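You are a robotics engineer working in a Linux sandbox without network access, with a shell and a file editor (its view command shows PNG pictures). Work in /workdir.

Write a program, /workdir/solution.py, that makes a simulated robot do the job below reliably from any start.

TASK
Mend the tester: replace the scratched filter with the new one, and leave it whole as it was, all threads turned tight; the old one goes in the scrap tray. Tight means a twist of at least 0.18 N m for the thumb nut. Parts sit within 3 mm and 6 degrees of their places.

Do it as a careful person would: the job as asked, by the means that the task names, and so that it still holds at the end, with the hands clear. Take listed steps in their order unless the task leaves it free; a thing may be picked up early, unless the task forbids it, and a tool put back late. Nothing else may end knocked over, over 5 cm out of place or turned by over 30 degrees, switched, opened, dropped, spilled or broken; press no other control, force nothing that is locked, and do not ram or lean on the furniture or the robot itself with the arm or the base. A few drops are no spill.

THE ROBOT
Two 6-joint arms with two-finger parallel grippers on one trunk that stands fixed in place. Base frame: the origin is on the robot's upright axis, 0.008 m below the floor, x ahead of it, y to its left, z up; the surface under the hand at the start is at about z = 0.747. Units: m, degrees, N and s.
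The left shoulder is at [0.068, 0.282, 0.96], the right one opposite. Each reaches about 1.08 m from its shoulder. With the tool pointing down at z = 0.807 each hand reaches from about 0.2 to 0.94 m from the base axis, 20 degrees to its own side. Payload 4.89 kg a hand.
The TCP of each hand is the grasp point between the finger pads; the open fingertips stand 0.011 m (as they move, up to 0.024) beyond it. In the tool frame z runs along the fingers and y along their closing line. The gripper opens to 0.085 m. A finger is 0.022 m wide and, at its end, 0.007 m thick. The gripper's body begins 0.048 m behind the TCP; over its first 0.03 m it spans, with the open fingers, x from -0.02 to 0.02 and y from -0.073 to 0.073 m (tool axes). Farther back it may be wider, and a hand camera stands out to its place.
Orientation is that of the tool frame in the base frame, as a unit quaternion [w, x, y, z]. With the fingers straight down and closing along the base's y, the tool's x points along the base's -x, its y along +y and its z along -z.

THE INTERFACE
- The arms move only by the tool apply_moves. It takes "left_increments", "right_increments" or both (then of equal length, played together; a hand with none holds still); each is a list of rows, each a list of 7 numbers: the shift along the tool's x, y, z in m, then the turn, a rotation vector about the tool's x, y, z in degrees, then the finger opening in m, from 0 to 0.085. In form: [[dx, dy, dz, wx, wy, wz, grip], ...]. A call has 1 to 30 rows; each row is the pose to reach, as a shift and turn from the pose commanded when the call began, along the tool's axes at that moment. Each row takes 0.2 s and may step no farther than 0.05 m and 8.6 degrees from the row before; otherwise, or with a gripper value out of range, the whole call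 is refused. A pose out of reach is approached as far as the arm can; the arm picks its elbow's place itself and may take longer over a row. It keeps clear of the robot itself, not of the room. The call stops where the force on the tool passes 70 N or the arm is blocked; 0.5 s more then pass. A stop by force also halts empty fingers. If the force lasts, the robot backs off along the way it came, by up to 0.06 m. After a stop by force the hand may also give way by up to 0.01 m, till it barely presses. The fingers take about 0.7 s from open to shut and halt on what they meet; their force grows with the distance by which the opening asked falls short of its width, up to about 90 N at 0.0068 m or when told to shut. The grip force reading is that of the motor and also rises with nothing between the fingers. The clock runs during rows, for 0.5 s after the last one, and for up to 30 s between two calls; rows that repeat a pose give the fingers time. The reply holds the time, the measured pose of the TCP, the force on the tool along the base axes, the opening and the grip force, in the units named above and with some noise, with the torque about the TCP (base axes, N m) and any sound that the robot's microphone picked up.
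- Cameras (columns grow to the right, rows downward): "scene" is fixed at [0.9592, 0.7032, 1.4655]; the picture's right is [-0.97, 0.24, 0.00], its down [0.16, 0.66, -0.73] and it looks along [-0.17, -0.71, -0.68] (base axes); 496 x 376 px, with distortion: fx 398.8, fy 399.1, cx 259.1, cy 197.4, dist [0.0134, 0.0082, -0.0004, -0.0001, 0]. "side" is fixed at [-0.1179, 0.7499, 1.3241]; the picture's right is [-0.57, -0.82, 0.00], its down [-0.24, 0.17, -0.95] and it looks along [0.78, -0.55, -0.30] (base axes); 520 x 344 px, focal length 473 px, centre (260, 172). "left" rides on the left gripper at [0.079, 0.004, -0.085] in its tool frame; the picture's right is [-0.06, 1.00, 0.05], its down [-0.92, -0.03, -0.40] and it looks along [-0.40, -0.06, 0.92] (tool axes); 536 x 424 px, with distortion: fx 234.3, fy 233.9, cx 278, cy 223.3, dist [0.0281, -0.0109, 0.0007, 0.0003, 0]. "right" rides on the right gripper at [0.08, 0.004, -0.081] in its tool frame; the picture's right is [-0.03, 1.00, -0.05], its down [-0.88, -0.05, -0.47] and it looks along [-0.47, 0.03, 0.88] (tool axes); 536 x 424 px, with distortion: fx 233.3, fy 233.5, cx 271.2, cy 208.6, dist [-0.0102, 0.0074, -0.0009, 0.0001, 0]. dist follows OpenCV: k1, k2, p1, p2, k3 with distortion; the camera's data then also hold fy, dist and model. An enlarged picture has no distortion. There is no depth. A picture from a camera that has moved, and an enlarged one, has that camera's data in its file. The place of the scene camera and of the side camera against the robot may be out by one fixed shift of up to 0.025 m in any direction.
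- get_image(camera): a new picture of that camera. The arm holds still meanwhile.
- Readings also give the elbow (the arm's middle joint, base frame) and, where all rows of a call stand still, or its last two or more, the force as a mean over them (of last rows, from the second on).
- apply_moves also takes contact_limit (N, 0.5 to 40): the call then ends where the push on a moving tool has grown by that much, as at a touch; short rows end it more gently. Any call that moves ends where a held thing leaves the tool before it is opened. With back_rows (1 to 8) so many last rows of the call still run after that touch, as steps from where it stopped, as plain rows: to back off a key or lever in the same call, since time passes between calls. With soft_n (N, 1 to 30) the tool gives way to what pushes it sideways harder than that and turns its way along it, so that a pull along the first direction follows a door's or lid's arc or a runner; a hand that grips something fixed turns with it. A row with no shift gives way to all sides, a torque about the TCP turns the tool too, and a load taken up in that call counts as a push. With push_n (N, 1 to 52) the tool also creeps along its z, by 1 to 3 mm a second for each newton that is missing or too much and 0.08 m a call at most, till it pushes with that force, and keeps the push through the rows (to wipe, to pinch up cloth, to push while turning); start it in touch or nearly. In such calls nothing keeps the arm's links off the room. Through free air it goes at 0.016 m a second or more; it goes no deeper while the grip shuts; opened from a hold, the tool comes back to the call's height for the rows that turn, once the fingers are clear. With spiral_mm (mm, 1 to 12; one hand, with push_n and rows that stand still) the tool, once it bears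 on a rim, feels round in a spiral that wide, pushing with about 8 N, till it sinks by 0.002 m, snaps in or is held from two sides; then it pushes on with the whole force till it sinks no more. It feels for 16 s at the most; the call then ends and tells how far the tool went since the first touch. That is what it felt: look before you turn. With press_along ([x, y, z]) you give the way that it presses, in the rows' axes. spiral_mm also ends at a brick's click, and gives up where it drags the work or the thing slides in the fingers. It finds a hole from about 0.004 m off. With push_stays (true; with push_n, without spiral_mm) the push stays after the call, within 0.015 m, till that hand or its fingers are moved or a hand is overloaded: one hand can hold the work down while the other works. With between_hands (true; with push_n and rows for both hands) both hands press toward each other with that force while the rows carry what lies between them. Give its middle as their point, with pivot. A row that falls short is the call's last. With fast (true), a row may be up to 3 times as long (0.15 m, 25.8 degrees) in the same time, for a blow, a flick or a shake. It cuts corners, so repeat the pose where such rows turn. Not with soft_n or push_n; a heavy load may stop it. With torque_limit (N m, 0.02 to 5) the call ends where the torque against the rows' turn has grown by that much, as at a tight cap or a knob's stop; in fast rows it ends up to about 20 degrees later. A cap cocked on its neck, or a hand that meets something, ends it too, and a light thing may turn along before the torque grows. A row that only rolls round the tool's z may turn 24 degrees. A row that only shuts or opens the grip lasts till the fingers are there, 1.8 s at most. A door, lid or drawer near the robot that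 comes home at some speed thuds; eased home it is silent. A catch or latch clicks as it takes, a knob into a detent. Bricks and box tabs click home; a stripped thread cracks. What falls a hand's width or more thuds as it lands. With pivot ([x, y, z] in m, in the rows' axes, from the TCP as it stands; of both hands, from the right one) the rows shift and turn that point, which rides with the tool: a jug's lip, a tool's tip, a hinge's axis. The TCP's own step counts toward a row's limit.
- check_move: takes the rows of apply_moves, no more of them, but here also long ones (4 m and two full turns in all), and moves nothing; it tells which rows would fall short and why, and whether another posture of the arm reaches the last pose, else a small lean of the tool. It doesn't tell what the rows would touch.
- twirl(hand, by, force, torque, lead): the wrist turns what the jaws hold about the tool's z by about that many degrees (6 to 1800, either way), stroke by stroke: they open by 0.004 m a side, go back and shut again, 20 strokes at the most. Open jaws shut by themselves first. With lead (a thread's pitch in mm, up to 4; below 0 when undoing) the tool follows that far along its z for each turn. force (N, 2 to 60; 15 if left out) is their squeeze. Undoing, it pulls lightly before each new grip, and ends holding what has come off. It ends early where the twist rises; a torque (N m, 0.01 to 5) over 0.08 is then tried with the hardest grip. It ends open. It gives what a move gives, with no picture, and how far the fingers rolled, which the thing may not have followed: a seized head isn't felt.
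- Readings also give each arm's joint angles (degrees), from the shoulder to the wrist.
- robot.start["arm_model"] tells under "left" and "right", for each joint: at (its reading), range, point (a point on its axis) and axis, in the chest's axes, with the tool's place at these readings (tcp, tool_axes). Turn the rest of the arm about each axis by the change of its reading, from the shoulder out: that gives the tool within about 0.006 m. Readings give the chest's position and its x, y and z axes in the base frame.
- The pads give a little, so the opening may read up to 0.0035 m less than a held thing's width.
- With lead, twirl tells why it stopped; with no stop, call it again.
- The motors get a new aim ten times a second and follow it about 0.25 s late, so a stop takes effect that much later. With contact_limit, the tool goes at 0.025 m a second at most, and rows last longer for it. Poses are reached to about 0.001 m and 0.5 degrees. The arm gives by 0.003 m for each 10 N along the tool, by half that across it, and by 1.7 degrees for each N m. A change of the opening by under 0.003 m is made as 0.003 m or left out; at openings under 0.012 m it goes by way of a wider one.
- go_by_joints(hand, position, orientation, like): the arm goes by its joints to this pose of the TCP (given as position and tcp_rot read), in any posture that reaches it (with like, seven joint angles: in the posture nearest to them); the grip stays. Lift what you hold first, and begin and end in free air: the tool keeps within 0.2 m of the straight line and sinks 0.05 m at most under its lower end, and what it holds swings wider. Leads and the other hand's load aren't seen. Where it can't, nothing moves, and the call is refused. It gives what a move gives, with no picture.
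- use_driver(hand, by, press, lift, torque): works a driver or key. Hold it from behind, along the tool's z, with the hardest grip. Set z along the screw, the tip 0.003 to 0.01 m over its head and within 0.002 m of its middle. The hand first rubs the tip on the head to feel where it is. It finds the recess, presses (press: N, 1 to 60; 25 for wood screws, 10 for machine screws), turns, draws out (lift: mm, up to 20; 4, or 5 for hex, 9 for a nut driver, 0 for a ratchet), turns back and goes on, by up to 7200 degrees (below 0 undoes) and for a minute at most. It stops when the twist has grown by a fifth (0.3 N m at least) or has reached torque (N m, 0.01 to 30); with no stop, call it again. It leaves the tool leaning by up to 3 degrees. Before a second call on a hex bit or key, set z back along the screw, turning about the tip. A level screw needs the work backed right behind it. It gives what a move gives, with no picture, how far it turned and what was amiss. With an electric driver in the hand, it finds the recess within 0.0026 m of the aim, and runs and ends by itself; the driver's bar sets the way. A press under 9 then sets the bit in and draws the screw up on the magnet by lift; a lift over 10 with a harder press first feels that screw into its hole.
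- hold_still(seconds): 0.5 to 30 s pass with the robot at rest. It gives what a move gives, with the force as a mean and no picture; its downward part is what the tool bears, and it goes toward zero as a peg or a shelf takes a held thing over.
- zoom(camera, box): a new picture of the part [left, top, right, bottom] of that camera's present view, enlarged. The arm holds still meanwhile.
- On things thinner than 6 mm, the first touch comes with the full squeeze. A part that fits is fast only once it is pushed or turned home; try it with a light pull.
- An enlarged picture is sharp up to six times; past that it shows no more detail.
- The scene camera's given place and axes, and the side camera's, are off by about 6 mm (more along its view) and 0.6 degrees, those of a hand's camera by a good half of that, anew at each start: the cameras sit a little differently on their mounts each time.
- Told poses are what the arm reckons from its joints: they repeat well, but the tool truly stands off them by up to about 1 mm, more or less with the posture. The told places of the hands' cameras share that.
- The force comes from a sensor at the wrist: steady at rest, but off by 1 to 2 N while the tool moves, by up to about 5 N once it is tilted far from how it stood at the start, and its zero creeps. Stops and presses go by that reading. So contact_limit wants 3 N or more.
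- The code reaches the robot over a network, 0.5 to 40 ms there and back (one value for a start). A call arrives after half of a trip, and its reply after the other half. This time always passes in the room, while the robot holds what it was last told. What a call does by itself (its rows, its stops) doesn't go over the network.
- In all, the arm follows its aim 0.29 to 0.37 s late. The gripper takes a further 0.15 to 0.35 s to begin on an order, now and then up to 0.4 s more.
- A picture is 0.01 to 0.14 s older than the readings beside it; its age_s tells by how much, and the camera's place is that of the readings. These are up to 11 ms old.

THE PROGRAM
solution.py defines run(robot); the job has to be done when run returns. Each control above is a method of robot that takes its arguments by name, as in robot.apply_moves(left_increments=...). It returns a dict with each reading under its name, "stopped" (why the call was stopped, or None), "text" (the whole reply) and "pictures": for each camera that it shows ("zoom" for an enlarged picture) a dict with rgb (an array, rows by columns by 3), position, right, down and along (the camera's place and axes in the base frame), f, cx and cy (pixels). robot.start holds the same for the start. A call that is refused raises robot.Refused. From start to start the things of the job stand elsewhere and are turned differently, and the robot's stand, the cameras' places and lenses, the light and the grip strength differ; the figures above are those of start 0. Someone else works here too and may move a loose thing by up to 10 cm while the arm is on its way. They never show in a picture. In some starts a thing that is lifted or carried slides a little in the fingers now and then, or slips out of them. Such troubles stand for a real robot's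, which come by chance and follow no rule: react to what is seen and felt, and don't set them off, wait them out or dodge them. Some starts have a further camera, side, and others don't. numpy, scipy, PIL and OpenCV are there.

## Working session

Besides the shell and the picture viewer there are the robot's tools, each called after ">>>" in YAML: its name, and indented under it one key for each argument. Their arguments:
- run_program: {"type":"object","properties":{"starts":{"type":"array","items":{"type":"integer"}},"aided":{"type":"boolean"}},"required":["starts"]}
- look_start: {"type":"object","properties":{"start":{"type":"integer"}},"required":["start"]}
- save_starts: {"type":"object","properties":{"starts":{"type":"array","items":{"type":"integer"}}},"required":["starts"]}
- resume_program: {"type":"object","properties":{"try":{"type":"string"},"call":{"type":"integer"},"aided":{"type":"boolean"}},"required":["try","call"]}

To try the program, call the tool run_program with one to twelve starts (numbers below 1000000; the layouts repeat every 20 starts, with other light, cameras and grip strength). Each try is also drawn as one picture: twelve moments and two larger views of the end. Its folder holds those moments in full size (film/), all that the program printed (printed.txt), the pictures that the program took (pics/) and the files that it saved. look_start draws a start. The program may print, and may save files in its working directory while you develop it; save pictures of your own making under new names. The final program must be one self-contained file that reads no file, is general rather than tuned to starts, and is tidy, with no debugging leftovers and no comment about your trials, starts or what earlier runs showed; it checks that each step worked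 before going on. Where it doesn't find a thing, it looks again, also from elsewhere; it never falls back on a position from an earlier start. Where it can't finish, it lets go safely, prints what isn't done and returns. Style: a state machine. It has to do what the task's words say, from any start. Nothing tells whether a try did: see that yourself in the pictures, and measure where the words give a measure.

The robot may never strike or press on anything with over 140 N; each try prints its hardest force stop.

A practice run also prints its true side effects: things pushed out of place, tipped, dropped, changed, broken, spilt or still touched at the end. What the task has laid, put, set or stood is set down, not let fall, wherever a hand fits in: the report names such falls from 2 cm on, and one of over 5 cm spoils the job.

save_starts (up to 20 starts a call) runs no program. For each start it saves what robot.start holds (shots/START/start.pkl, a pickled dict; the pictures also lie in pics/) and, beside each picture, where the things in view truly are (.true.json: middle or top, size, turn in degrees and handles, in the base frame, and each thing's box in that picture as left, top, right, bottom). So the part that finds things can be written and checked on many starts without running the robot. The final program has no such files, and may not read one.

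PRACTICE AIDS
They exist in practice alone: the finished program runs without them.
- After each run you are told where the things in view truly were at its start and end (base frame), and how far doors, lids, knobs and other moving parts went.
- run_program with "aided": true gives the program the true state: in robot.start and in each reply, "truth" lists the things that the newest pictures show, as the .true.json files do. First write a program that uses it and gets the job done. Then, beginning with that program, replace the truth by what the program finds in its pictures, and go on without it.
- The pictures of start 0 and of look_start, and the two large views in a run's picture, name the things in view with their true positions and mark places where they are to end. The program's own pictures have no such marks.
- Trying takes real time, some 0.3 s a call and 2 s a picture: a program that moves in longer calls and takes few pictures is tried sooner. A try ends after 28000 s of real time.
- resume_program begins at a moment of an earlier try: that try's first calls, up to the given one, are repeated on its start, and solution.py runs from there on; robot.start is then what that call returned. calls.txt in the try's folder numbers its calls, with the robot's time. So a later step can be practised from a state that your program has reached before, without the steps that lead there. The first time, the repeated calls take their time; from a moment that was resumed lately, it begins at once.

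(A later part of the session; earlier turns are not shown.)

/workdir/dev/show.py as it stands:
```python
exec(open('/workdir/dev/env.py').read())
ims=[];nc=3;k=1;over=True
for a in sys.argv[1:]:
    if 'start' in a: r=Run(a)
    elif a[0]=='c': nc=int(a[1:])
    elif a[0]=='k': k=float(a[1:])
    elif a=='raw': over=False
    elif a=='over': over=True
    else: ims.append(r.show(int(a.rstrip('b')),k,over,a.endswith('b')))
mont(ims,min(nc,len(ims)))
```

```bash
cd /workdir && grep -B14 -A8 "TROUBLE the stage plate did not" runs/043_start212/log.txt | cut -c1-200; echo -----; sed -n '/STATE APPROACH scratched/,/STATE APPROACH stage/p' runs/043_start214/log.txt | cut -c1-200; cat dev/truthat.py
```

```text
track new filter [0.  1.3 0. ] 0.7 1.0 0.88
   #214 zoom left [111, 74, 404, 306]
tester [726.1921 -26.6149 751.5817] -105.43
tester [726.2467 -26.2046 751.5817] -105.45 0.88
   #215 zoom left [143, 81, 371, 262]
check stage plate [-0.07 -0.22  0.  ] 0.95 0.99 0.76
STATE GRASP stage plate @215 err [ 0.2  0.6 -0.7] tilt 0
   #216 t=390.0 l n=1 [0.0 0.0 0.0|0 0 0|63.0] 727.1 -26.1 925.4 F 0.25 0.96 -0.42 Tz 0.0 w 63.3 0.1 j -81
   #217 t=391.3 l n=3 [0.0 -0.2 24.4|-0 0 -0|63.0] 726.5 -26.2 901.2 F 0.7 0.9 0.2 Tz 0.01 w 63.3 0.1 j -81
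   #218 t=396.0 l n=20 [-0.1 0.1 90.8|-0 0 0|63.0] cont=4.800000000000001 726.3 -26.1 810.6 F 0.5 0.3 -0.2 Tz 0.02 w 63.3 0.0 j -81
   #219 t=397.3 l n=3 [0.0 0.0 0.0|0 0 0|63.0] 726.3 -26.1 810.7 F 0.43 0.4 0.17 Tz 0.02 w 63.3 0.0 j -81
   #220 t=398.6 l n=1 [0.0 0.0 0.0|0 0 0|49.5] 726.3 -26.1 810.9 F 0.38 0.3 0.33 Tz 0.01 w 54.9 30.7 j -81
STATE LIFT stage plate @220
   #221 t=400.3 l n=19 [-0.0 -0.1 -87.6|0 0 -0|49.5] cont=6.0 726.2 -26.3 837.7 F 0.3 0.8 -0.6 Tz -0.01 w 48.7 0.2 j -81 stopped:row 7 ( the held thing left the tool; the commanded p
TROUBLE the stage plate did not come free
STATE RECOVER stage plate @221 err [-0.8  0.6 -0.7] tilt 0
   #222 t=401.6 l n=3 [0.0 0.0 0.0|0 0 0|49.5] 726.2 -26.3 837.8 F 0.27 0.58 -0.63 Tz 0.0 w 48.7 0.0 j -81
   #223 t=402.9 l n=1 [0.0 0.0 0.0|0 0 0|63.0] 726.2 -26.3 837.8 F 0.27 0.59 -0.64 Tz 0.0 w 62.7 0.1 j -81
   #224 t=406.6 l n=15 [-0.1 -0.4 -68.1|-0 0 0|63.0] cont=7.0 725.9 -26.3 905.6 F 0.1 0.9 0.0 Tz 0.0 w 62.7 0.0 j -81
STATE CHOOSE stage plate @224 err [-0.9  0.7 26.4] tilt 0
STATE SEARCH stage plate @224
   #225 t=407.5 l n=1 [-0.0 -0.0 -0.0|-0 0 0|63.0] cont=7.0 725.9 -26.3 905.6 F 0.11 0.63 0.08 Tz 0.0 w 62.7 0.1 j -81
   #226 t=413.8 l n=28 [10.1 -0.2 -31.4|0 1 179|63.0] 729.1 -16.3 937.1 F 0.1 0.69 -0.13 Tz 0.0 w 62.7 0.0 j 99
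--
track new filter [-0.3  0.7  0. ] 0.74 1.0 0.55
   #252 zoom left [107, 73, 407, 310]
tester [726.2952 -26.3477 751.5817] -105.27
tester [726.348  -26.3009 751.5817] -105.37 0.89
   #253 zoom left [142, 81, 373, 264]
check stage plate [-0.07 -0.05  0.  ] 0.96 0.95 0.84
STATE GRASP stage plate @253 err [-0.5  0.7 -0.7] tilt 0
   #254 t=467.9 l n=1 [0.0 0.0 0.0|0 0 0|63.0] 726.5 -26.4 920.9 F 0.66 -0.15 0.19 Tz 0.0 w 62.7 0.1 j -81
   #255 t=469.2 l n=3 [0.0 -0.0 19.1|-0 0 0|63.0] 726.6 -26.4 901.8 F 0.9 -0.3 -0.1 Tz 0.03 w 62.7 0.0 j -81
   #256 t=473.9 l n=20 [0.0 0.0 91.0|-0 0 -0|63.0] cont=4.800000000000001 726.5 -26.6 810.2 F 0.5 -0.1 0.1 Tz 0.03 w 62.7 0.0 j -81
   #257 t=475.2 l n=3 [0.0 0.0 0.0|0 0 0|63.0] 726.6 -26.7 810.4 F 0.66 0.27 0.21 Tz 0.03 w 62.7 0.1 j -81
   #258 t=476.5 l n=1 [0.0 0.0 0.0|0 0 0|49.5] 726.5 -26.7 810.6 F 0.64 0.32 0.4 Tz 0.03 w 54.9 30.2 j -81
STATE LIFT stage plate @258
   #259 t=478.4 l n=19 [-0.0 -0.1 -87.9|0 0 -0|49.5] cont=6.0 726.5 -26.7 841.6 F 0.1 1.1 -0.2 Tz 0.0 w 50.1 0.0 j -81 stopped:row 8 ( the held thing left the tool; the commanded p
TROUBLE the stage plate did not come free
STATE RECOVER stage plate @259 err [-0.5  0.7 -0.7] tilt 0
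   #260 t=479.7 l n=3 [0.0 0.0 0.0|0 0 0|49.5] 726.6 -26.7 841.8 F 0.45 0.99 -0.58 Tz 0.0 w 50.1 0.1 j -81
   #261 t=481.0 l n=1 [0.0 0.0 0.0|0 0 0|63.0] 726.6 -26.7 841.8 F 0.46 0.95 -0.58 Tz 0.0 w 63.3 0.1 j -81
   #262 t=484.5 l n=14 [-0.1 -0.1 -64.0|-0 -0 0|63.0] cont=7.0 726.7 -26.6 905.2 F 0.6 0.5 -0.3 Tz -0.01 w 63.3 0.0 j -81
STATE CHOOSE stage plate @262 err [-0.4  0.3 30.4] tilt 0
STATE SEARCH stage plate @262
   #263 t=485.4 l n=1 [-0.0 -0.0 -0.1|-0 -0 0|63.0] cont=7.0 726.8 -26.7 905.2 F 0.8 0.7 -0.5 Tz 0.0 w 63.3 0.0 j -81
   #264 t=491.7 l n=28 [10.2 -0.6 -31.7|0 0 179|63.0] 728.9 -15.9 937.2 F 0.23 0.12 -0.23 Tz 0.0 w 63.3 0.1 j 99
-----
STATE APPROACH scratched filter @233
plan left TRAY [ 0.      0.     25.5075] (-23.836646462524754, array([0., 0., 0.])) (-25.095944549148925, array([0., 0., 0.])) [ 0.7361 -0.141   0.7534]
   #234 t=408.6 l n=1 [0.0 0.0 0.0|0 0 0|58.9] 706.5 359.9 815.9 F 0.39 -0.69 -0.24 Tz -0.01 w 58.8 0.1 j -90
   #235 t=410.0 l n=4 [0.0 -0.3 -79.9|-0 -0 -0|58.9] 706.3 360.3 896.8 F 0.6 -1.2 -0.3 Tz -0.01 w 58.8 0.0 j -90
   #236 t=412.8 l n=11 [-273.2 21.7 -23.2|-0 -0 -44|58.9] 760.5 91.9 919.6 F 0.72 -0.44 -0.05 Tz -0.01 w 58.8 0.0 j -24
   #237 get_image left
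track scrap tray [0.7 0.3 0. ] 0.7 0.93 0.59
track thumb nut [ 0.4 -0.2  0. ] 0.74 1.0 1.0
track thumb nut [-0.5  1.9  0. ] 0.83 1.0 0.22
track eyepiece bridge [0. 0. 0.] 0.0 0.0 0.0
track spacer tube [ 0.3 -0.   0. ] 0.65 0.92 0.96
track spacer tube [0.  0.2 0. ] 0.61 0.97 1.0
track stage plate [0. 0. 0.] 0.0 0.0 0.0
track new filter [4.1 2.6 0. ] 0.61 0.98 0.38
   #238 zoom left [84, 64, 409, 321]
tester [759.8107  91.1624 749.3705] -69.02
tester [759.5797  91.2113 749.3705] -69.04 0.84
   #239 zoom left [187, 144, 294, 228]
check scratched filter [-0.13  0.01  0.  ] 0.85 0.92 0.97
STATE GRASP scratched filter @239 err [-0.5  0.2 -0.2] tilt 0
   #240 t=413.9 l n=1 [0.0 0.0 0.0|0 0 0|58.9] 760.6 92.0 919.6 F 0.58 -0.34 -0.4 Tz -0.01 w 58.8 0.1 j -24
   #241 t=415.1 l n=3 [0.3 -0.4 19.2|0 0 0|58.9] 759.9 91.1 900.7 F 0.2 -0.2 0.4 Tz 0.01 w 58.8 0.1 j -24
   #242 t=419.7 l n=20 [0.2 -0.0 93.6|-0 0 0|58.9] cont=4.800000000000001 759.7 91.4 806.9 F 0.4 -0.5 0.4 Tz 0.0 w 58.8 0.0 j -24
   #243 t=420.9 l n=3 [0.0 0.0 0.0|0 0 0|58.9] 759.7 91.4 807.2 F 0.46 -0.42 0.39 Tz 0.0 w 58.8 0.1 j -24
   #244 t=422.9 l n=1 [0.0 0.0 0.0|0 0 0|45.4] 759.6 91.4 807.3 F 0.43 -0.43 0.6 Tz -0.01 w 50.4 25.7 j -24
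STATE PRY scratched filter @244
   #245 t=423.9 l n=2 [0.0 0.0 -0.7|0 0 0|45.4] 759.6 91.4 807.3 F 0.3 -0.3 0.6 Tz 0.01 w 50.4 25.7 j -24
   #246 t=424.8 l n=2 [0.0 0.0 -1.8|0 0 0|45.4] 759.4 91.2 808.8 F 0.1 -0.4 -1.6 Tz -0.01 w 50.4 26.3 j -24
   #247 t=426.0 l n=3 [0.0 0.0 0.0|0 0 0|45.4] 759.5 91.2 808.9 F 0.09 -0.52 -1.55 Tz -0.02 w 50.4 25.8 j -24
STATE LIFT scratched filter @247
   #248 t=430.8 l n=21 [-0.1 -0.0 -97.2|-0 0 -0|45.4] cont=6.0 759.7 91.7 907.0 F 0.5 -0.7 -0.1 Tz -0.02 w 50.4 25.5 j -24
   #249 t=432.0 l n=3 [0.0 0.0 0.0|0 0 0|45.4] 759.7 91.7 906.7 F 0.4 -0.56 -0.35 Tz -0.02 w 50.4 25.8 j -24
STATE CARRY scratched filter @249
   #250 t=433.3 l n=3 [0.0 0.3 -47.4|0 -0 -0|45.4] 759.6 91.4 954.7 F 0.5 0.0 -1.0 Tz -0.02 w 50.4 25.9 j -24
   #251 t=436.1 l n=11 [-128.1 -195.6 0.9|0 0 17|45.4] 737.1 -141.2 953.2 F 0.9 0.3 -0.5 Tz -0.01 w 50.4 25.6 j -25
   #252 t=438.5 l n=9 [0.1 -0.2 139.8|0 -0 -0|45.4] 736.8 -140.7 814.2 F 0.45 -0.65 -0.27 Tz 0.02 w 50.4 25.6 j -25
   #253 get_image left
track scrap tray [ 0.7 -1.2  0. ] 0.78 0.91 0.78
track thumb nut [0. 0. 0.] 0.0 0.0 0.0
track thumb nut [0. 0. 0.] 0.0 0.0 0.0
track eyepiece bridge [0. 0. 0.] 0.0 0.0 0.0
track spacer tube [0. 0. 0.] 0.0 0.0 0.0
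track spacer tube [0. 0. 0.] 0.0 0.0 0.0
track stage plate [0. 0. 0.] 0.0 0.0 0.0
track new filter [ 0.4 -2.   0. ] 0.44 1.0 1.0
   #254 zoom left [163, 196, 323, 323]
hold scratched filter [-0.2 -0.2  1.3] 0.1 0.73
STATE SET_DOWN scratched filter @254 err [-0.2  0.3  1.6] tilt 0
   #255 t=439.5 l n=1 [0.0 -0.2 5.1|0 -0 -0|45.4] 735.9 -141.4 808.8 F 0.3 -0.9 0.0 Tz 0.0 w 50.4 25.7 j -25
   #256 t=441.3 l n=6 [0.0 0.1 22.0|0 -0 -0|45.4] cont=4.800000000000001 736.2 -141.2 786.5 F 0.7 -0.4 0.2 Tz 0.01 w 50.4 26.1 j -25
   #257 t=444.0 l n=24 [0.0 -0.0 22.9|0 -0 -0|45.4] cont=3.0 736.1 -141.0 779.8 F 0.0 -0.5 0.9 Tz 0.01 w 50.4 25.5 j -25 stopped:row 11 : the force on the tool changed by as much as 
down [-0.0229  0.0469  0.922 ]
STATE RELEASE scratched filter @257
   #258 t=445.2 l n=1 [0.0 0.0 0.0|0 0 0|58.9] 736.1 -141.1 779.7 F 0.73 -0.6 0.2 Tz 0.0 w 59.6 0.0 j -25
   #259 t=446.2 l n=2 [0.0 0.0 -10.4|0 0 0|58.9] 736.0 -141.0 790.4 F 0.9 -0.4 -0.6 Tz -0.02 w 59.6 0.1 j -25
STATE VERIFY scratched filter @259
   #260 t=447.8 l n=5 [-0.0 0.0 -25.0|0 0 0|58.9] 736.8 -140.6 815.2 F 0.84 -0.14 -0.08 Tz -0.03 w 59.6 0.1 j -25
   #261 zoom left [99, 107, 379, 329]
check scrap tray [-12.26   5.63   0.  ] 0.72 0.96 0.99
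   #262 zoom left [176, 176, 306, 280]
check scratched filter [1.18 1.27 0.  ] 0.72 0.76 1.0
STATE CHOOSE scratched filter @262 err [-0.6  0.1  0.2] tilt 0
STATE APPROACH new filter @262
plan left SEAT [ 0.     0.    26.877] (-30.490969791632722, array([0., 0., 0.])) (-23.85011882246627, array([0., 0., 0.])) [0.7596 0.0912 0.781 ]
   #263 t=450.0 l n=7 [68.6 102.4 0.0|0 0 -3|58.9] 782.3 -26.5 815.1 F 0.87 -0.25 -0.11 Tz 0.0 w 59.6 0.1 j -31
   #264 get_image left
track scrap tray [-1.5  3.2  0. ] 0.75 0.84 0.49
track thumb nut [ 0.6 -0.7  0. ] 0.88 1.0 0.98
track thumb nut [0. 0. 0.] 0.0 0.0 0.0
track eyepiece bridge [0. 0. 0.] 0.0 0.0 0.0
track spacer tube [0. 0. 0.] 0.0 0.0 0.0
track spacer tube [0. 0. 0.] 0.0 0.0 0.0
track stage plate [0. 0. 0.] 0.0 0.0 0.0
   #265 zoom left [178, 174, 307, 277]
check new filter [4.25 2.64 0.  ] 0.59 0.99 1.0
STATE GRASP new filter @265 err [-1.   0.9  0.2] tilt 0
   #266 t=451.0 l n=1 [0.0 0.0 0.0|0 0 0|58.9] 782.3 -26.5 815.2 F 0.79 -0.53 -0.12 Tz -0.01 w 59.6 0.0 j -31
   #267 t=452.2 l n=3 [-0.5 5.0 29.0|-0 0 -0|58.9] 786.7 -24.4 785.8 F 0.9 -0.6 0.2 Tz 0.0 w 59.6 0.1 j -31
   #268 t=453.4 l n=3 [0.0 0.1 9.9|-0 0 -0|58.9] cont=4.800000000000001 787.0 -24.4 776.0 F 0.7 -0.2 0.4 Tz 0.0 w 59.6 0.1 j -31
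   #269 t=454.5 l n=3 [0.0 0.0 0.0|0 0 0|58.9] 787.0 -24.4 776.0 F 0.89 -0.29 0.58 Tz 0.0 w 59.6 0.0 j -31
   #270 t=456.5 l n=1 [0.0 0.0 0.0|0 0 0|45.4] 787.0 -24.4 776.1 F 0.55 -0.32 0.18 Tz 0.01 w 50.4 25.9 j -31
STATE LIFT new filter @270
   #271 t=458.7 l n=8 [-0.0 -0.0 -30.0|0 0 -0|45.4] cont=6.0 786.8 -24.1 806.5 F 1.0 -0.5 -0.8 Tz -0.01 w 50.4 26.0 j -31
STATE CARRY new filter @271
   #272 t=460.8 l n=7 [0.1 -0.2 -140.2|0 -0 0|45.4] 786.9 -24.2 946.0 F 0.5 -0.3 -1.0 Tz -0.02 w 50.4 25.1 j -31
   #273 t=462.6 l n=6 [108.7 47.2 -0.3|-0 0 -14|45.4] 759.2 91.3 946.1 F 0.7 -0.4 -0.2 Tz -0.01 w 50.4 26.2 j -24
   #274 t=464.0 l n=4 [-0.1 0.1 18.9|-0 -0 -0|45.4] 760.0 91.5 927.4 F 0.96 -0.23 -0.28 Tz 0.0 w 50.4 26.1 j -24
   #275 get_image left
track scrap tray [-0.5 -0.2  0. ] 0.72 0.96 0.7
track thumb nut [-0.2  0.3  0. ] 0.75 1.0 1.0
track thumb nut [-0.5  1.7  0. ] 1.0 1.0 0.26
track eyepiece bridge [0. 0. 0.] 0.0 0.0 0.0
track spacer tube [-0.2 -0.5  0. ] 0.67 0.92 1.0
track spacer tube [ 0.  -0.1  0. ] 0.6 0.98 1.0
track stage plate [0. 0. 0.] 0.0 0.0 0.0
   #276 zoom left [163, 195, 322, 321]
hold new filter [-0.  -0.1 -0.1] 0.2 0.71
STATE INSERT new filter @276 err [-0.1  0.5  0.4] tilt 0
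   #277 zoom left [91, 65, 404, 313]
tester [759.5797  91.2113 749.3705] -69.04
tester [759.4468  91.2089 749.3705] -69.03 0.83
   #278 t=465.6 l n=4 [0.2 -0.2 22.0|-0 -0 -0|45.4] 759.3 90.7 905.2 F 0.6 -0.1 -0.4 Tz 0.0 w 50.4 26.2 j -24
   #279 t=470.2 l n=20 [0.1 0.1 18.9|-0 -0 -0|45.4] cont=3.0 759.2 91.5 886.8 F 0.8 -0.2 -0.5 Tz 0.0 w 50.4 25.5 j -23
   #280 t=474.0 l n=16 [-0.1 -0.1 71.7|0 0 0|45.4] cont=4.800000000000001 759.4 91.2 815.2 F 0.8 -0.2 0.1 Tz -0.01 w 50.4 25.8 j -23
   #281 t=476.3 l n=14 [0.0 -0.0 12.1|0 0 0|45.4] cont=3.0 759.4 91.3 809.7 F 1.0 -0.5 0.2 Tz -0.01 w 50.4 25.6 j -24 stopped:row 9 ( the force on the tool changed by as much as w
down [-0.0263  0.0745  1.8559] -91.76021139545387
   #282 t=477.3 l n=2 [0.0 0.0 6.0|0 0 0|45.4] 759.6 91.2 807.4 F 0.3 -1.9 7.3 Tz 0.0 w 50.4 26.0 j -24
   #283 t=478.3 l n=2 [0.0 0.0 -6.0|0 0 0|45.4] 759.3 91.6 809.3 F 1.2 0.0 -0.8 Tz -0.01 w 50.4 25.8 j -24
STATE RELEASE new filter @283
   #284 t=479.5 l n=1 [0.0 0.0 0.0|0 0 0|58.9] 759.2 91.5 809.8 F 0.55 -0.02 -0.04 Tz -0.01 w 59.6 0.1 j -24
   #285 t=481.7 l n=8 [0.1 -0.2 -90.1|0 0 0|58.9] 758.9 91.4 899.8 F 0.6 -0.8 -0.5 Tz -0.01 w 59.6 0.0 j -24
STATE VERIFY new filter @285
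   #286 t=483.3 l n=5 [0.0 -0.1 -25.0|0 0 0|58.9] 759.1 91.5 925.0 F 1.04 -0.4 -0.43 Tz -0.02 w 59.6 0.1 j -24
   #287 zoom left [90, 65, 406, 316]
tester [759.4468  91.2089 749.3705] -69.03
tester [759.7371  90.9715 749.3705] -69.04 0.84
   #288 zoom left [189, 143, 296, 227]
check new filter [ 0.2  -0.43  0.  ] 0.65 0.99 1.0
STATE CHOOSE new filter @288 err [-0.2 -0.1 -2.2] tilt 0
STATE APPROACH stage plate @288
exec(open('/workdir/dev/env.py').read())
name,a,b=sys.argv[1],int(sys.argv[2]),int(sys.argv[3]); names=sys.argv[4:]
last=None
for c,kw,o in load(name):
    if a<=o['n']<=b:
        row=[(t['name'][:6],t['centre'],t['yaw'],t['tilt']) for t in o.get('truth') or [] if any(n in t['name'] for n in names)]
        if row!=last: print(o['n'],*row)
        last=row
```

```bash
cd /workdir && python dev/truthat.py 043_start214 240 275 "scrap" "scratched" | cut -c1-250; python dev/show.py c2 raw 043_start214 253 261; for s in 210 211 212 213 214 215 216 217 218 219 220 229; do echo $s $(grep -h "^twist" runs/043_start$s/log.txt | cut -c7-20) $(grep -h -A1 TROUBLE runs/043_start$s/log.txt | grep RECOVER | cut -c15-32); done
```

```text
210 0.26 0.1 6.2 [ 0.29 0.2 6.1 [
211 0.26 0.3 6.0 [ 0.27 0.1 6.1 [
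212 0.28 0.9 6.1 [ 0.27 0.7 6.0 [ stage plate @221 e stage plate @259 e
213 0.28 1.1 6.0 [ 0.27 0.2 6.0 [
214 0.28 0.2 6.1 [ 0.26 1.1 6.0 [
215 0.29 0.0 6.0 [ 0.28 0.1 6.0 [ thumb nut @128 err
216 0.26 0.1 5.9 [ 0.26 0.2 5.9 [
217 0.27 0.1 6.0 [ 0.26 0.5 6.0 [
218 0.28 -0.1 6.0 0.26 0.5 7.6 [
219 0.26 -0.1 6.0 0.27 0.0 6.1 [
220 0.29 0.1 6.0 [ 0.28 0.2 6.0 [
229 0.28 -0.5 6.2 0.3 0.9 7.6 [( thumb nut @134 errTraceback (most recent call last):
  File "/workdir/dev/truthat.py", line 6, in <module>
    row=[(t['name'][:6],t['centre'],t['yaw'],t['tilt']) for t in o.get('truth') or [] if any(n in t['name'] for n in names)]
                        ~^^^^^^^^^^
KeyError: 'centre'
```

View /workdir/dev/a.png

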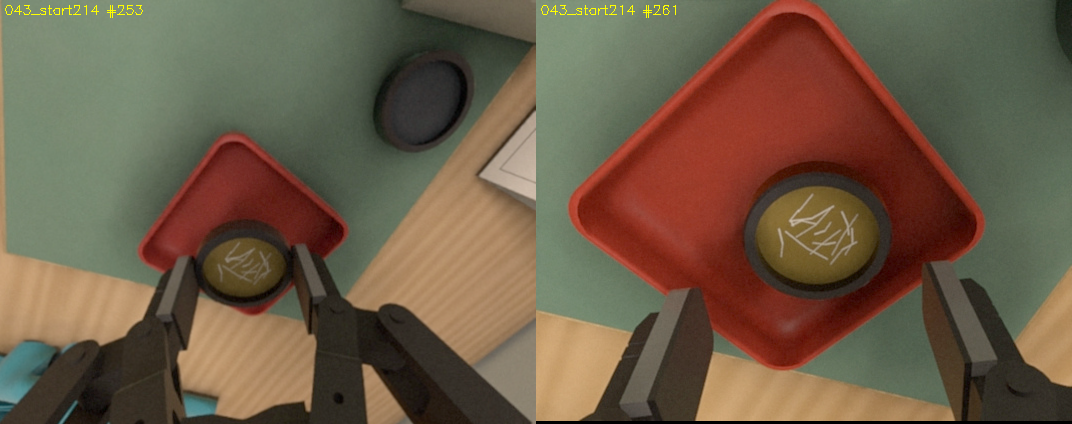

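```bash
cd /workdir && python dev/build.py final && cp solution.py dev/final_v2.py && rm -rf dev/src_ctx10 && cp -r src dev/src_ctx10 && grep -nE "REC\b|note\(|truth" solution.py; awk 'length>130' solution.py
```

```text
1996 lines
```

>>> run_program:
  starts: [240,241,242,243,244,245,246,247,248,249]

```text
start 240: the program ran to its end; ended at 1020 s after 579 calls; force stops 0; side effects: none; picture: runs/044_start240/film.png
truly, at the start (base frame, m): tester base middle [0.877, 0.11, 0.818], turned -101.0 degrees; new filter middle [0.983, 0.058, 0.763], turned 33.0 degrees; stage plate middle [0.877, 0.11, 0.804], turned -101.0 degrees; eyepiece bridge middle [0.877, 0.11, 0.869], turned -101.0 degrees; spacer tube middle [0.889, 0.166, 0.833], turned -101.0 degrees; spacer tube middle [0.866, 0.055, 0.833], turned -101.0 degrees; thumb nut middle [0.889, 0.166, 0.874], turned 58.0 degrees; thumb nut middle [0.866, 0.055, 0.874], turned 120.0 degrees; scratched filter middle [0.877, 0.11, 0.794], turned -101.0 degrees; scrap top [0.909, -0.178, 0.762], turned -83.0 degrees
truly, at the end (base frame, m): tester base middle [0.878, 0.111, 0.818], turned -102.0 degrees; new filter middle [0.879, 0.111, 0.794], turned 138.0 degrees; stage plate middle [0.878, 0.111, 0.804], turned -102.0 degrees; eyepiece bridge middle [0.879, 0.111, 0.869], turned -102.0 degrees; spacer tube middle [0.891, 0.166, 0.833], turned -102.0 degrees; spacer tube middle [0.867, 0.056, 0.833], turned -103.0 degrees; thumb nut middle [0.89, 0.166, 0.874], turned -170.0 degrees; thumb nut middle [0.866, 0.056, 0.874], turned -120.0 degrees; scratched filter middle [0.909, -0.178, 0.767], turned -96.0 degrees; scrap top [0.909, -0.178, 0.762], turned -83.0 degrees

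start 241: the program ran to its end; ended at 1060 s after 605 calls; force stops 0; side effects: none; picture: runs/044_start241/film.png
truly, at the start (base frame, m): tester base middle [0.84, 0.081, 0.806], turned -57.0 degrees; new filter middle [0.968, 0.123, 0.752], turned -131.0 degrees; stage plate middle [0.84, 0.081, 0.792], turned -57.0 degrees; eyepiece bridge middle [0.84, 0.081, 0.856], turned -57.0 degrees; spacer tube middle [0.809, 0.128, 0.822], turned -57.0 degrees; spacer tube middle [0.87, 0.035, 0.822], turned -57.0 degrees; thumb nut middle [0.809, 0.128, 0.863], turned 116.0 degrees; thumb nut middle [0.87, 0.035, 0.862], turned 75.0 degrees; scratched filter middle [0.84, 0.081, 0.782], turned -57.0 degrees; scrap top [1.004, -0.15, 0.751], turned -32.0 degrees; yellow t-shirt middle [0.613, 0.489, 0.768], its own corners (two of the hem, then the upper outer ends) [[0.568, 0.554, 0.738], [0.612, 0.497, 0.738], [0.554, 0.396, 0.738], [0.65, 0.576, 0.738]], the middle of its top edge [0.637, 0.405, 0.742], 21% lying open
truly, at the end (base frame, m): tester base middle [0.84, 0.081, 0.806], turned -57.0 degrees; new filter middle [0.84, 0.081, 0.782], turned 135.0 degrees; stage plate middle [0.84, 0.081, 0.792], turned -57.0 degrees; eyepiece bridge middle [0.84, 0.081, 0.856], turned -56.0 degrees; spacer tube middle [0.809, 0.128, 0.821], turned -63.0 degrees; spacer tube middle [0.871, 0.035, 0.821], turned -57.0 degrees; thumb nut middle [0.809, 0.127, 0.861], turned -22.0 degrees; thumb nut middle [0.87, 0.034, 0.861], turned -95.0 degrees; scratched filter middle [1.004, -0.15, 0.756], turned 117.0 degrees; scrap top [1.004, -0.15, 0.751], turned -32.0 degrees; yellow t-shirt middle [0.613, 0.489, 0.768], its own corners (two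 of the hem, then the upper outer ends) [[0.568, 0.554, 0.738], [0.612, 0.497, 0.738], [0.554, 0.396, 0.738], [0.65, 0.576, 0.738]], the middle of its top edge [0.637, 0.405, 0.742], 21% lying open

start 242: the program ran to its end; ended at 942 s after 552 calls; force stops 0; side effects: none; picture: runs/044_start242/film.png
truly, at the start (base frame, m): tester base middle [0.64, -0.255, 0.815], turned -103.0 degrees; new filter middle [0.818, -0.251, 0.758], turned 127.0 degrees; stage plate middle [0.64, -0.255, 0.8], turned -103.0 degrees; eyepiece bridge middle [0.64, -0.255, 0.868], turned -103.0 degrees; spacer tube middle [0.653, -0.198, 0.831], turned -103.0 degrees; spacer tube middle [0.627, -0.312, 0.831], turned -103.0 degrees; thumb nut middle [0.654, -0.198, 0.875], turned 106.0 degrees; thumb nut middle [0.627, -0.312, 0.876], turned -21.0 degrees; scratched filter middle [0.64, -0.255, 0.789], turned -103.0 degrees; scrap top [0.651, -0.421, 0.756], turned 113.0 degrees; scrap tray middle [0.651, -0.421, 0.763], turned 113.0 degrees; work board middle [0.721, -0.153, 0.754], turned -106.0 degrees
truly, at the end (base frame, m): tester base middle [0.641, -0.255, 0.815], turned -104.0 degrees; new filter middle [0.64, -0.255, 0.789], turned -171.0 degrees; stage plate middle [0.641, -0.255, 0.8], turned -104.0 degrees; eyepiece bridge middle [0.641, -0.254, 0.867], turned -104.0 degrees; spacer tube middle [0.655, -0.198, 0.831], turned -103.0 degrees; spacer tube middle [0.627, -0.312, 0.831], turned -104.0 degrees; thumb nut middle [0.654, -0.198, 0.873], turned 7.0 degrees; thumb nut middle [0.627, -0.312, 0.873], turned -115.0 degrees; scratched filter middle [0.652, -0.422, 0.762], turned -158.0 degrees; scrap top [0.652, -0.421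, 0.756], turned 113.0 degrees; scrap tray middle [0.652, -0.421, 0.763], turned 113.0 degrees

start 243: the program ran to its end; ended at 1046 s after 605 calls; force stops 0; side effects: none; picture: runs/044_start243/film.png
truly, at the start (base frame, m): tester base middle [0.694, -0.093, 0.808], turned -108.0 degrees; new filter middle [0.708, -0.242, 0.753], turned -136.0 degrees; stage plate middle [0.694, -0.093, 0.794], turned -108.0 degrees; eyepiece bridge middle [0.694, -0.093, 0.858], turned -108.0 degrees; spacer tube middle [0.711, -0.04, 0.823], turned -108.0 degrees; spacer tube middle [0.676, -0.146, 0.823], turned -108.0 degrees; thumb nut middle [0.711, -0.04, 0.864], turned 18.0 degrees; thumb nut middle [0.676, -0.146, 0.864], turned 85.0 degrees; scratched filter middle [0.694, -0.093, 0.783], turned -108.0 degrees; scrap top [0.694, -0.381, 0.752], turned -72.0 degrees; scrap tray middle [0.694, -0.381, 0.759], turned -72.0 degrees; work board middle [0.708, -0.109, 0.749], turned -95.0 degrees; teal cloth middle [0.681, -0.56, 0.761], its own corners [[0.678, -0.517, 0.742], [0.595, -0.523, 0.756], [0.658, -0.509, 0.791], [0.815, -0.57, 0.738]], 18% lying open
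truly, at the end (base frame, m): tester base middle [0.694, -0.092, 0.808], turned -108.0 degrees; new filter middle [0.694, -0.092, 0.784], turned -149.0 degrees; stage plate middle [0.694, -0.092, 0.794], turned -107.0 degrees; eyepiece bridge middle [0.694, -0.092, 0.858], turned -108.0 degrees; spacer tube middle [0.711, -0.038, 0.823], turned -107.0 degrees; spacer tube middle [0.677, -0.145, 0.823], turned -107.0 degrees; thumb nut middle [0.711, -0.039, 0.863], turned -124.0 degrees; thumb nut middle [0.677, -0.146, 0.863], turned -147.0 degrees; scratched filter middle [0.694, -0.382, 0.757], turned -175.0 degrees; scrap top [0.694, -0.381, 0.752], turned -72.0 degrees; scrap tray middle [0.694, -0.381, 0.759], turned -72.0 degrees

start 244: the program ran to its end; ended at 1000 s after 571 calls; force stops 0; side effects: none; picture: runs/044_start244/film.png
truly, at the start (base frame, m): tester base middle [0.733, 0.089, 0.805], turned -92.0 degrees; new filter middle [0.694, -0.062, 0.749], turned -136.0 degrees; stage plate middle [0.733, 0.089, 0.79], turned -92.0 degrees; eyepiece bridge middle [0.733, 0.089, 0.857], turned -92.0 degrees; spacer tube middle [0.736, 0.147, 0.821], turned -92.0 degrees; spacer tube middle [0.731, 0.031, 0.821], turned -92.0 degrees; thumb nut middle [0.736, 0.147, 0.862], turned -92.0 degrees; thumb nut middle [0.731, 0.031, 0.862], turned -92.0 degrees; scratched filter middle [0.733, 0.089, 0.78], turned -92.0 degrees; scrap top [0.749, -0.195, 0.747], turned -101.0 degrees; scrap tray middle [0.749, -0.195, 0.754], turned -101.0 degrees; work board middle [0.688, 0.017, 0.744], turned -84.0 degrees
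truly, at the end (base frame, m): tester base middle [0.734, 0.089, 0.805], turned -93.0 degrees; new filter middle [0.733, 0.088, 0.78], turned -114.0 degrees; stage plate middle [0.734, 0.089, 0.79], turned -93.0 degrees; eyepiece bridge middle [0.734, 0.089, 0.857], turned -93.0 degrees; spacer tube middle [0.736, 0.146, 0.82], turned -92.0 degrees; spacer tube middle [0.731, 0.031, 0.82], turned -93.0 degrees; thumb nut middle [0.737, 0.146, 0.862], turned -152.0 degrees; thumb nut middle [0.731, 0.031, 0.862], turned -178.0 degrees; scratched filter middle [0.752, -0.197, 0.753], turned -116.0 degrees; scrap top [0.75, -0.195, 0.747], turned -101.0 degrees; teal cloth middle [0.662, -0.51, 0.756], its own corners [[0.658, -0.467, 0.737], [0.575, -0.476, 0.751], [0.638, -0.46, 0.786], [0.797, -0.516, 0.733]], 18% lying open

start 245: the program ran to its end; ended at 1041 s after 591 calls; force stops 0; side effects: none; picture: runs/044_start245/film.png
truly, at the start (base frame, m): tester base middle [0.848, 0.061, 0.815], turned -87.0 degrees; new filter middle [0.915, 0.176, 0.758], turned -144.0 degrees; stage plate middle [0.848, 0.061, 0.8], turned -87.0 degrees; eyepiece bridge middle [0.848, 0.061, 0.868], turned -87.0 degrees; spacer tube middle [0.845, 0.12, 0.831], turned -87.0 degrees; spacer tube middle [0.851, 0.002, 0.831], turned -87.0 degrees; thumb nut middle [0.845, 0.12, 0.874], turned -87.0 degrees; thumb nut middle [0.851, 0.002, 0.875], turned 9.0 degrees; scratched filter middle [0.848, 0.061, 0.79], turned -87.0 degrees; scrap top [0.913, -0.151, 0.756], turned 172.0 degrees; scrap tray middle [0.913, -0.151, 0.763], turned 172.0 degrees; work board middle [0.86, 0.107, 0.754], turned -81.0 degrees; teal cloth middle [0.888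, -0.474, 0.765], its own corners [[0.879, -0.432, 0.746], [0.797, -0.449, 0.76], [0.858, -0.427, 0.794], [1.023, -0.466, 0.742]], 18% lying open
truly, at the end (base frame, m): tester base middle [0.848, 0.061, 0.815], turned -88.0 degrees; new filter middle [0.848, 0.061, 0.79], turned -60.0 degrees; stage plate middle [0.848, 0.062, 0.8], turned -87.0 degrees; eyepiece bridge middle [0.848, 0.062, 0.868], turned -88.0 degrees; spacer tube middle [0.846, 0.121, 0.831], turned -88.0 degrees; spacer tube middle [0.851, 0.003, 0.831], turned -87.0 degrees; thumb nut middle [0.846, 0.121, 0.874], turned -165.0 degrees; thumb nut middle [0.851, 0.002, 0.874], turned -45.0 degrees; scratched filter middle [0.915, -0.153, 0.762], turned -38.0 degrees; scrap top [0.913, -0.151, 0.756], turned 172.0 degrees

start 246: the program ran to its end; ended at 1183 s after 637 calls; force stops 0; side effects: none; picture: runs/044_start246/film.png
truly, at the start (base frame, m): tester base middle [0.705, -0.054, 0.822], turned -82.0 degrees; new filter middle [0.735, -0.257, 0.765], turned -41.0 degrees; stage plate middle [0.705, -0.054, 0.807], turned -82.0 degrees; eyepiece bridge middle [0.705, -0.054, 0.874], turned -82.0 degrees; spacer tube middle [0.697, 0.004, 0.838], turned -82.0 degrees; spacer tube middle [0.713, -0.112, 0.838], turned -82.0 degrees; thumb nut middle [0.697, 0.004, 0.88], turned -82.0 degrees; thumb nut middle [0.713, -0.112, 0.88], turned -82.0 degrees; scratched filter middle [0.705, -0.054, 0.796], turned -82.0 degrees; scrap top [0.662, -0.393, 0.763], turned 123.0 degrees; scrap tray middle [0.662, -0.393, 0.77], turned 123.0 degrees; teal cloth middle [0.577, -0.578, 0.772], its own corners [[0.582, -0.535, 0.754], [0.5, -0.525, 0.767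], [0.565, -0.524, 0.802], [0.707, -0.615, 0.75]], 18% lying open; work board middle [0.696, -0.12, 0.761], turned -99.0 degrees
truly, at the end (base frame, m): tester base middle [0.706, -0.054, 0.822], turned -82.0 degrees; new filter middle [0.706, -0.054, 0.796], turned 22.0 degrees; stage plate middle [0.706, -0.054, 0.807], turned -82.0 degrees; eyepiece bridge middle [0.706, -0.053, 0.874], turned -82.0 degrees; spacer tube middle [0.697, 0.004, 0.838], turned -82.0 degrees; thumb nut middle [0.697, 0.004, 0.88], turned -3.0 degrees; thumb nut middle [0.714, -0.112, 0.88], turned 79.0 degrees; scratched filter middle [0.661, -0.392, 0.769], turned -160.0 degrees; scrap top [0.662, -0.393, 0.763], turned 123.0 degrees; teal cloth middle [0.577, -0.578, 0.772], its own corners [[0.582, -0.535, 0.754], [0.5, -0.525, 0.767], [0.565, -0.524, 0.802], [0.707, -0.615, 0.75]], 18% lying open; scrap tray middle [0.662, -0.393, 0.77], turned 123.0 degrees
lift: the eyepiece bridge did not come free

start 247: the program ran to its end; ended at 1001 s after 592 calls; force stops 0; side effects: none; picture: runs/044_start247/film.png
truly, at the start (base frame, m): tester base middle [0.789, 0.093, 0.804], turned -111.0 degrees; new filter middle [0.899, -0.057, 0.748], turned -39.0 degrees; stage plate middle [0.789, 0.093, 0.789], turned -111.0 degrees; eyepiece bridge middle [0.789, 0.093, 0.855], turned -111.0 degrees; spacer tube middle [0.81, 0.147, 0.819], turned -111.0 degrees; spacer tube middle [0.768, 0.039, 0.819], turned -111.0 degrees; thumb nut middle [0.81, 0.147, 0.861], turned -111.0 degrees; thumb nut middle [0.768, 0.039, 0.861], turned -111.0 degrees; scratched filter middle [0.789, 0.093, 0.779], turned -111.0 degrees; scrap top [0.866, -0.166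, 0.746], turned 16.0 degrees; work board middle [0.779, 0.085, 0.744], turned -70.0 degrees
truly, at the end (base frame, m): tester base middle [0.79, 0.093, 0.804], turned -111.0 degrees; new filter middle [0.789, 0.093, 0.779], turned -50.0 degrees; stage plate middle [0.79, 0.093, 0.789], turned -111.0 degrees; eyepiece bridge middle [0.79, 0.093, 0.855], turned -111.0 degrees; spacer tube middle [0.811, 0.147, 0.819], turned -111.0 degrees; spacer tube middle [0.769, 0.04, 0.819], turned -127.0 degrees; thumb nut middle [0.81, 0.147, 0.861], turned -129.0 degrees; thumb nut middle [0.769, 0.039, 0.861], turned 156.0 degrees; scratched filter middle [0.866, -0.167, 0.752], turned -177.0 degrees; scrap top [0.866, -0.167, 0.746], turned 16.0 degrees

start 248: the program ran to its end; ended at 1003 s after 556 calls; force stops 0; side effects: none; picture: runs/044_start248/film.png
truly, at the start (base frame, m): tester base middle [0.694, 0.046, 0.821], turned -91.0 degrees; new filter middle [0.713, -0.084, 0.765], turned 159.0 degrees; stage plate middle [0.694, 0.046, 0.806], turned -91.0 degrees; eyepiece bridge middle [0.694, 0.046, 0.872], turned -91.0 degrees; spacer tube middle [0.695, 0.103, 0.836], turned -91.0 degrees; spacer tube middle [0.694, -0.01, 0.836], turned -91.0 degrees; thumb nut middle [0.695, 0.103, 0.878], turned 131.0 degrees; thumb nut middle [0.694, -0.01, 0.879], turned 26.0 degrees; scratched filter middle [0.694, 0.046, 0.796], turned -91.0 degrees; scrap top [0.699, -0.229, 0.764], turned -17.0 degrees; scrap tray middle [0.699, -0.229, 0.77], turned -17.0 degrees; yellow t-shirt middle [0.698, 0.534, 0.781], its own corners (two of the hem, then the upper outer ends) [[0.694, 0.613, 0.751], [0.702, 0.541, 0.751], [0.599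, 0.486, 0.75], [0.776, 0.588, 0.75]], the middle of its top edge [0.674, 0.45, 0.754], 21% lying open
truly, at the end (base frame, m): tester base middle [0.695, 0.046, 0.821], turned -91.0 degrees; new filter middle [0.695, 0.046, 0.796], turned 23.0 degrees; stage plate middle [0.695, 0.046, 0.806], turned -92.0 degrees; eyepiece bridge middle [0.696, 0.046, 0.872], turned -91.0 degrees; spacer tube middle [0.696, 0.103, 0.836], turned -61.0 degrees; spacer tube middle [0.694, -0.011, 0.836], turned -92.0 degrees; thumb nut middle [0.697, 0.103, 0.877], turned -178.0 degrees; thumb nut middle [0.694, -0.011, 0.877], turned 104.0 degrees; scratched filter middle [0.704, -0.23, 0.769], turned -93.0 degrees; scrap top [0.699, -0.229, 0.764], turned -17.0 degrees; teal cloth middle [0.673, -0.543, 0.773], its own corners [[0.669, -0.5, 0.754], [0.586, -0.509, 0.768], [0.649, -0.493, 0.803], [0.809, -0.549, 0.75]], 18% lying open; yellow t-shirt middle [0.698, 0.534, 0.781], its own corners (two of the hem, then the upper outer ends) [[0.694, 0.613, 0.751], [0.702, 0.541, 0.751], [0.599, 0.486, 0.75], [0.776, 0.588, 0.75]], the middle of its top edge [0.674, 0.45, 0.754], 21% lying open

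start 249: the program ran to its end; ended at 2101 s after 1004 calls; force stops 0; side effects: none; picture: runs/044_start249/film.png
truly, at the start (base frame, m): tester base middle [0.873, 0.096, 0.82], turned -92.0 degrees; new filter middle [0.922, -0.078, 0.765], turned 68.0 degrees; stage plate middle [0.873, 0.096, 0.805], turned -92.0 degrees; eyepiece bridge middle [0.873, 0.096, 0.87], turned -92.0 degrees; spacer tube middle [0.875, 0.152, 0.835], turned -92.0 degrees; spacer tube middle [0.871, 0.04, 0.835], turned -92.0 degrees; thumb nut middle [0.875, 0.152, 0.875], turned 27.0 degrees; thumb nut middle [0.871, 0.04, 0.875], turned -92.0 degrees; scratched filter middle [0.873, 0.096, 0.795], turned -92.0 degrees; scrap top [0.918, -0.169, 0.763], turned -17.0 degrees
truly, at the end (base frame, m): tester base middle [0.874, 0.097, 0.82], turned -92.0 degrees; new filter middle [0.875, 0.098, 0.795], turned 57.0 degrees; stage plate middle [0.875, 0.097, 0.805], turned -92.0 degrees; eyepiece bridge middle [0.875, 0.097, 0.87], turned -92.0 degrees; spacer tube middle [0.877, 0.153, 0.835], turned 6.0 degrees; spacer tube middle [0.873, 0.041, 0.835], turned -92.0 degrees; thumb nut middle [0.876, 0.153, 0.875], turned 133.0 degrees; thumb nut middle [0.872, 0.041, 0.875], turned 124.0 degrees; scratched filter middle [0.921, -0.168, 0.769], turned -49.0 degrees; scrap top [0.918, -0.169, 0.763], turned -17.0 degrees
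carry: stopped on the way: stopped in row 7 (left hand): the held thing left the tool; the commanded pose is now the measured one
grasp: the spacer tube is not between the fingers
lift: the scratched filter did not come free
carry: stopped on the way: stopped in row 6 (left hand): the held thing left the tool; the commanded pose is now the measured one
```

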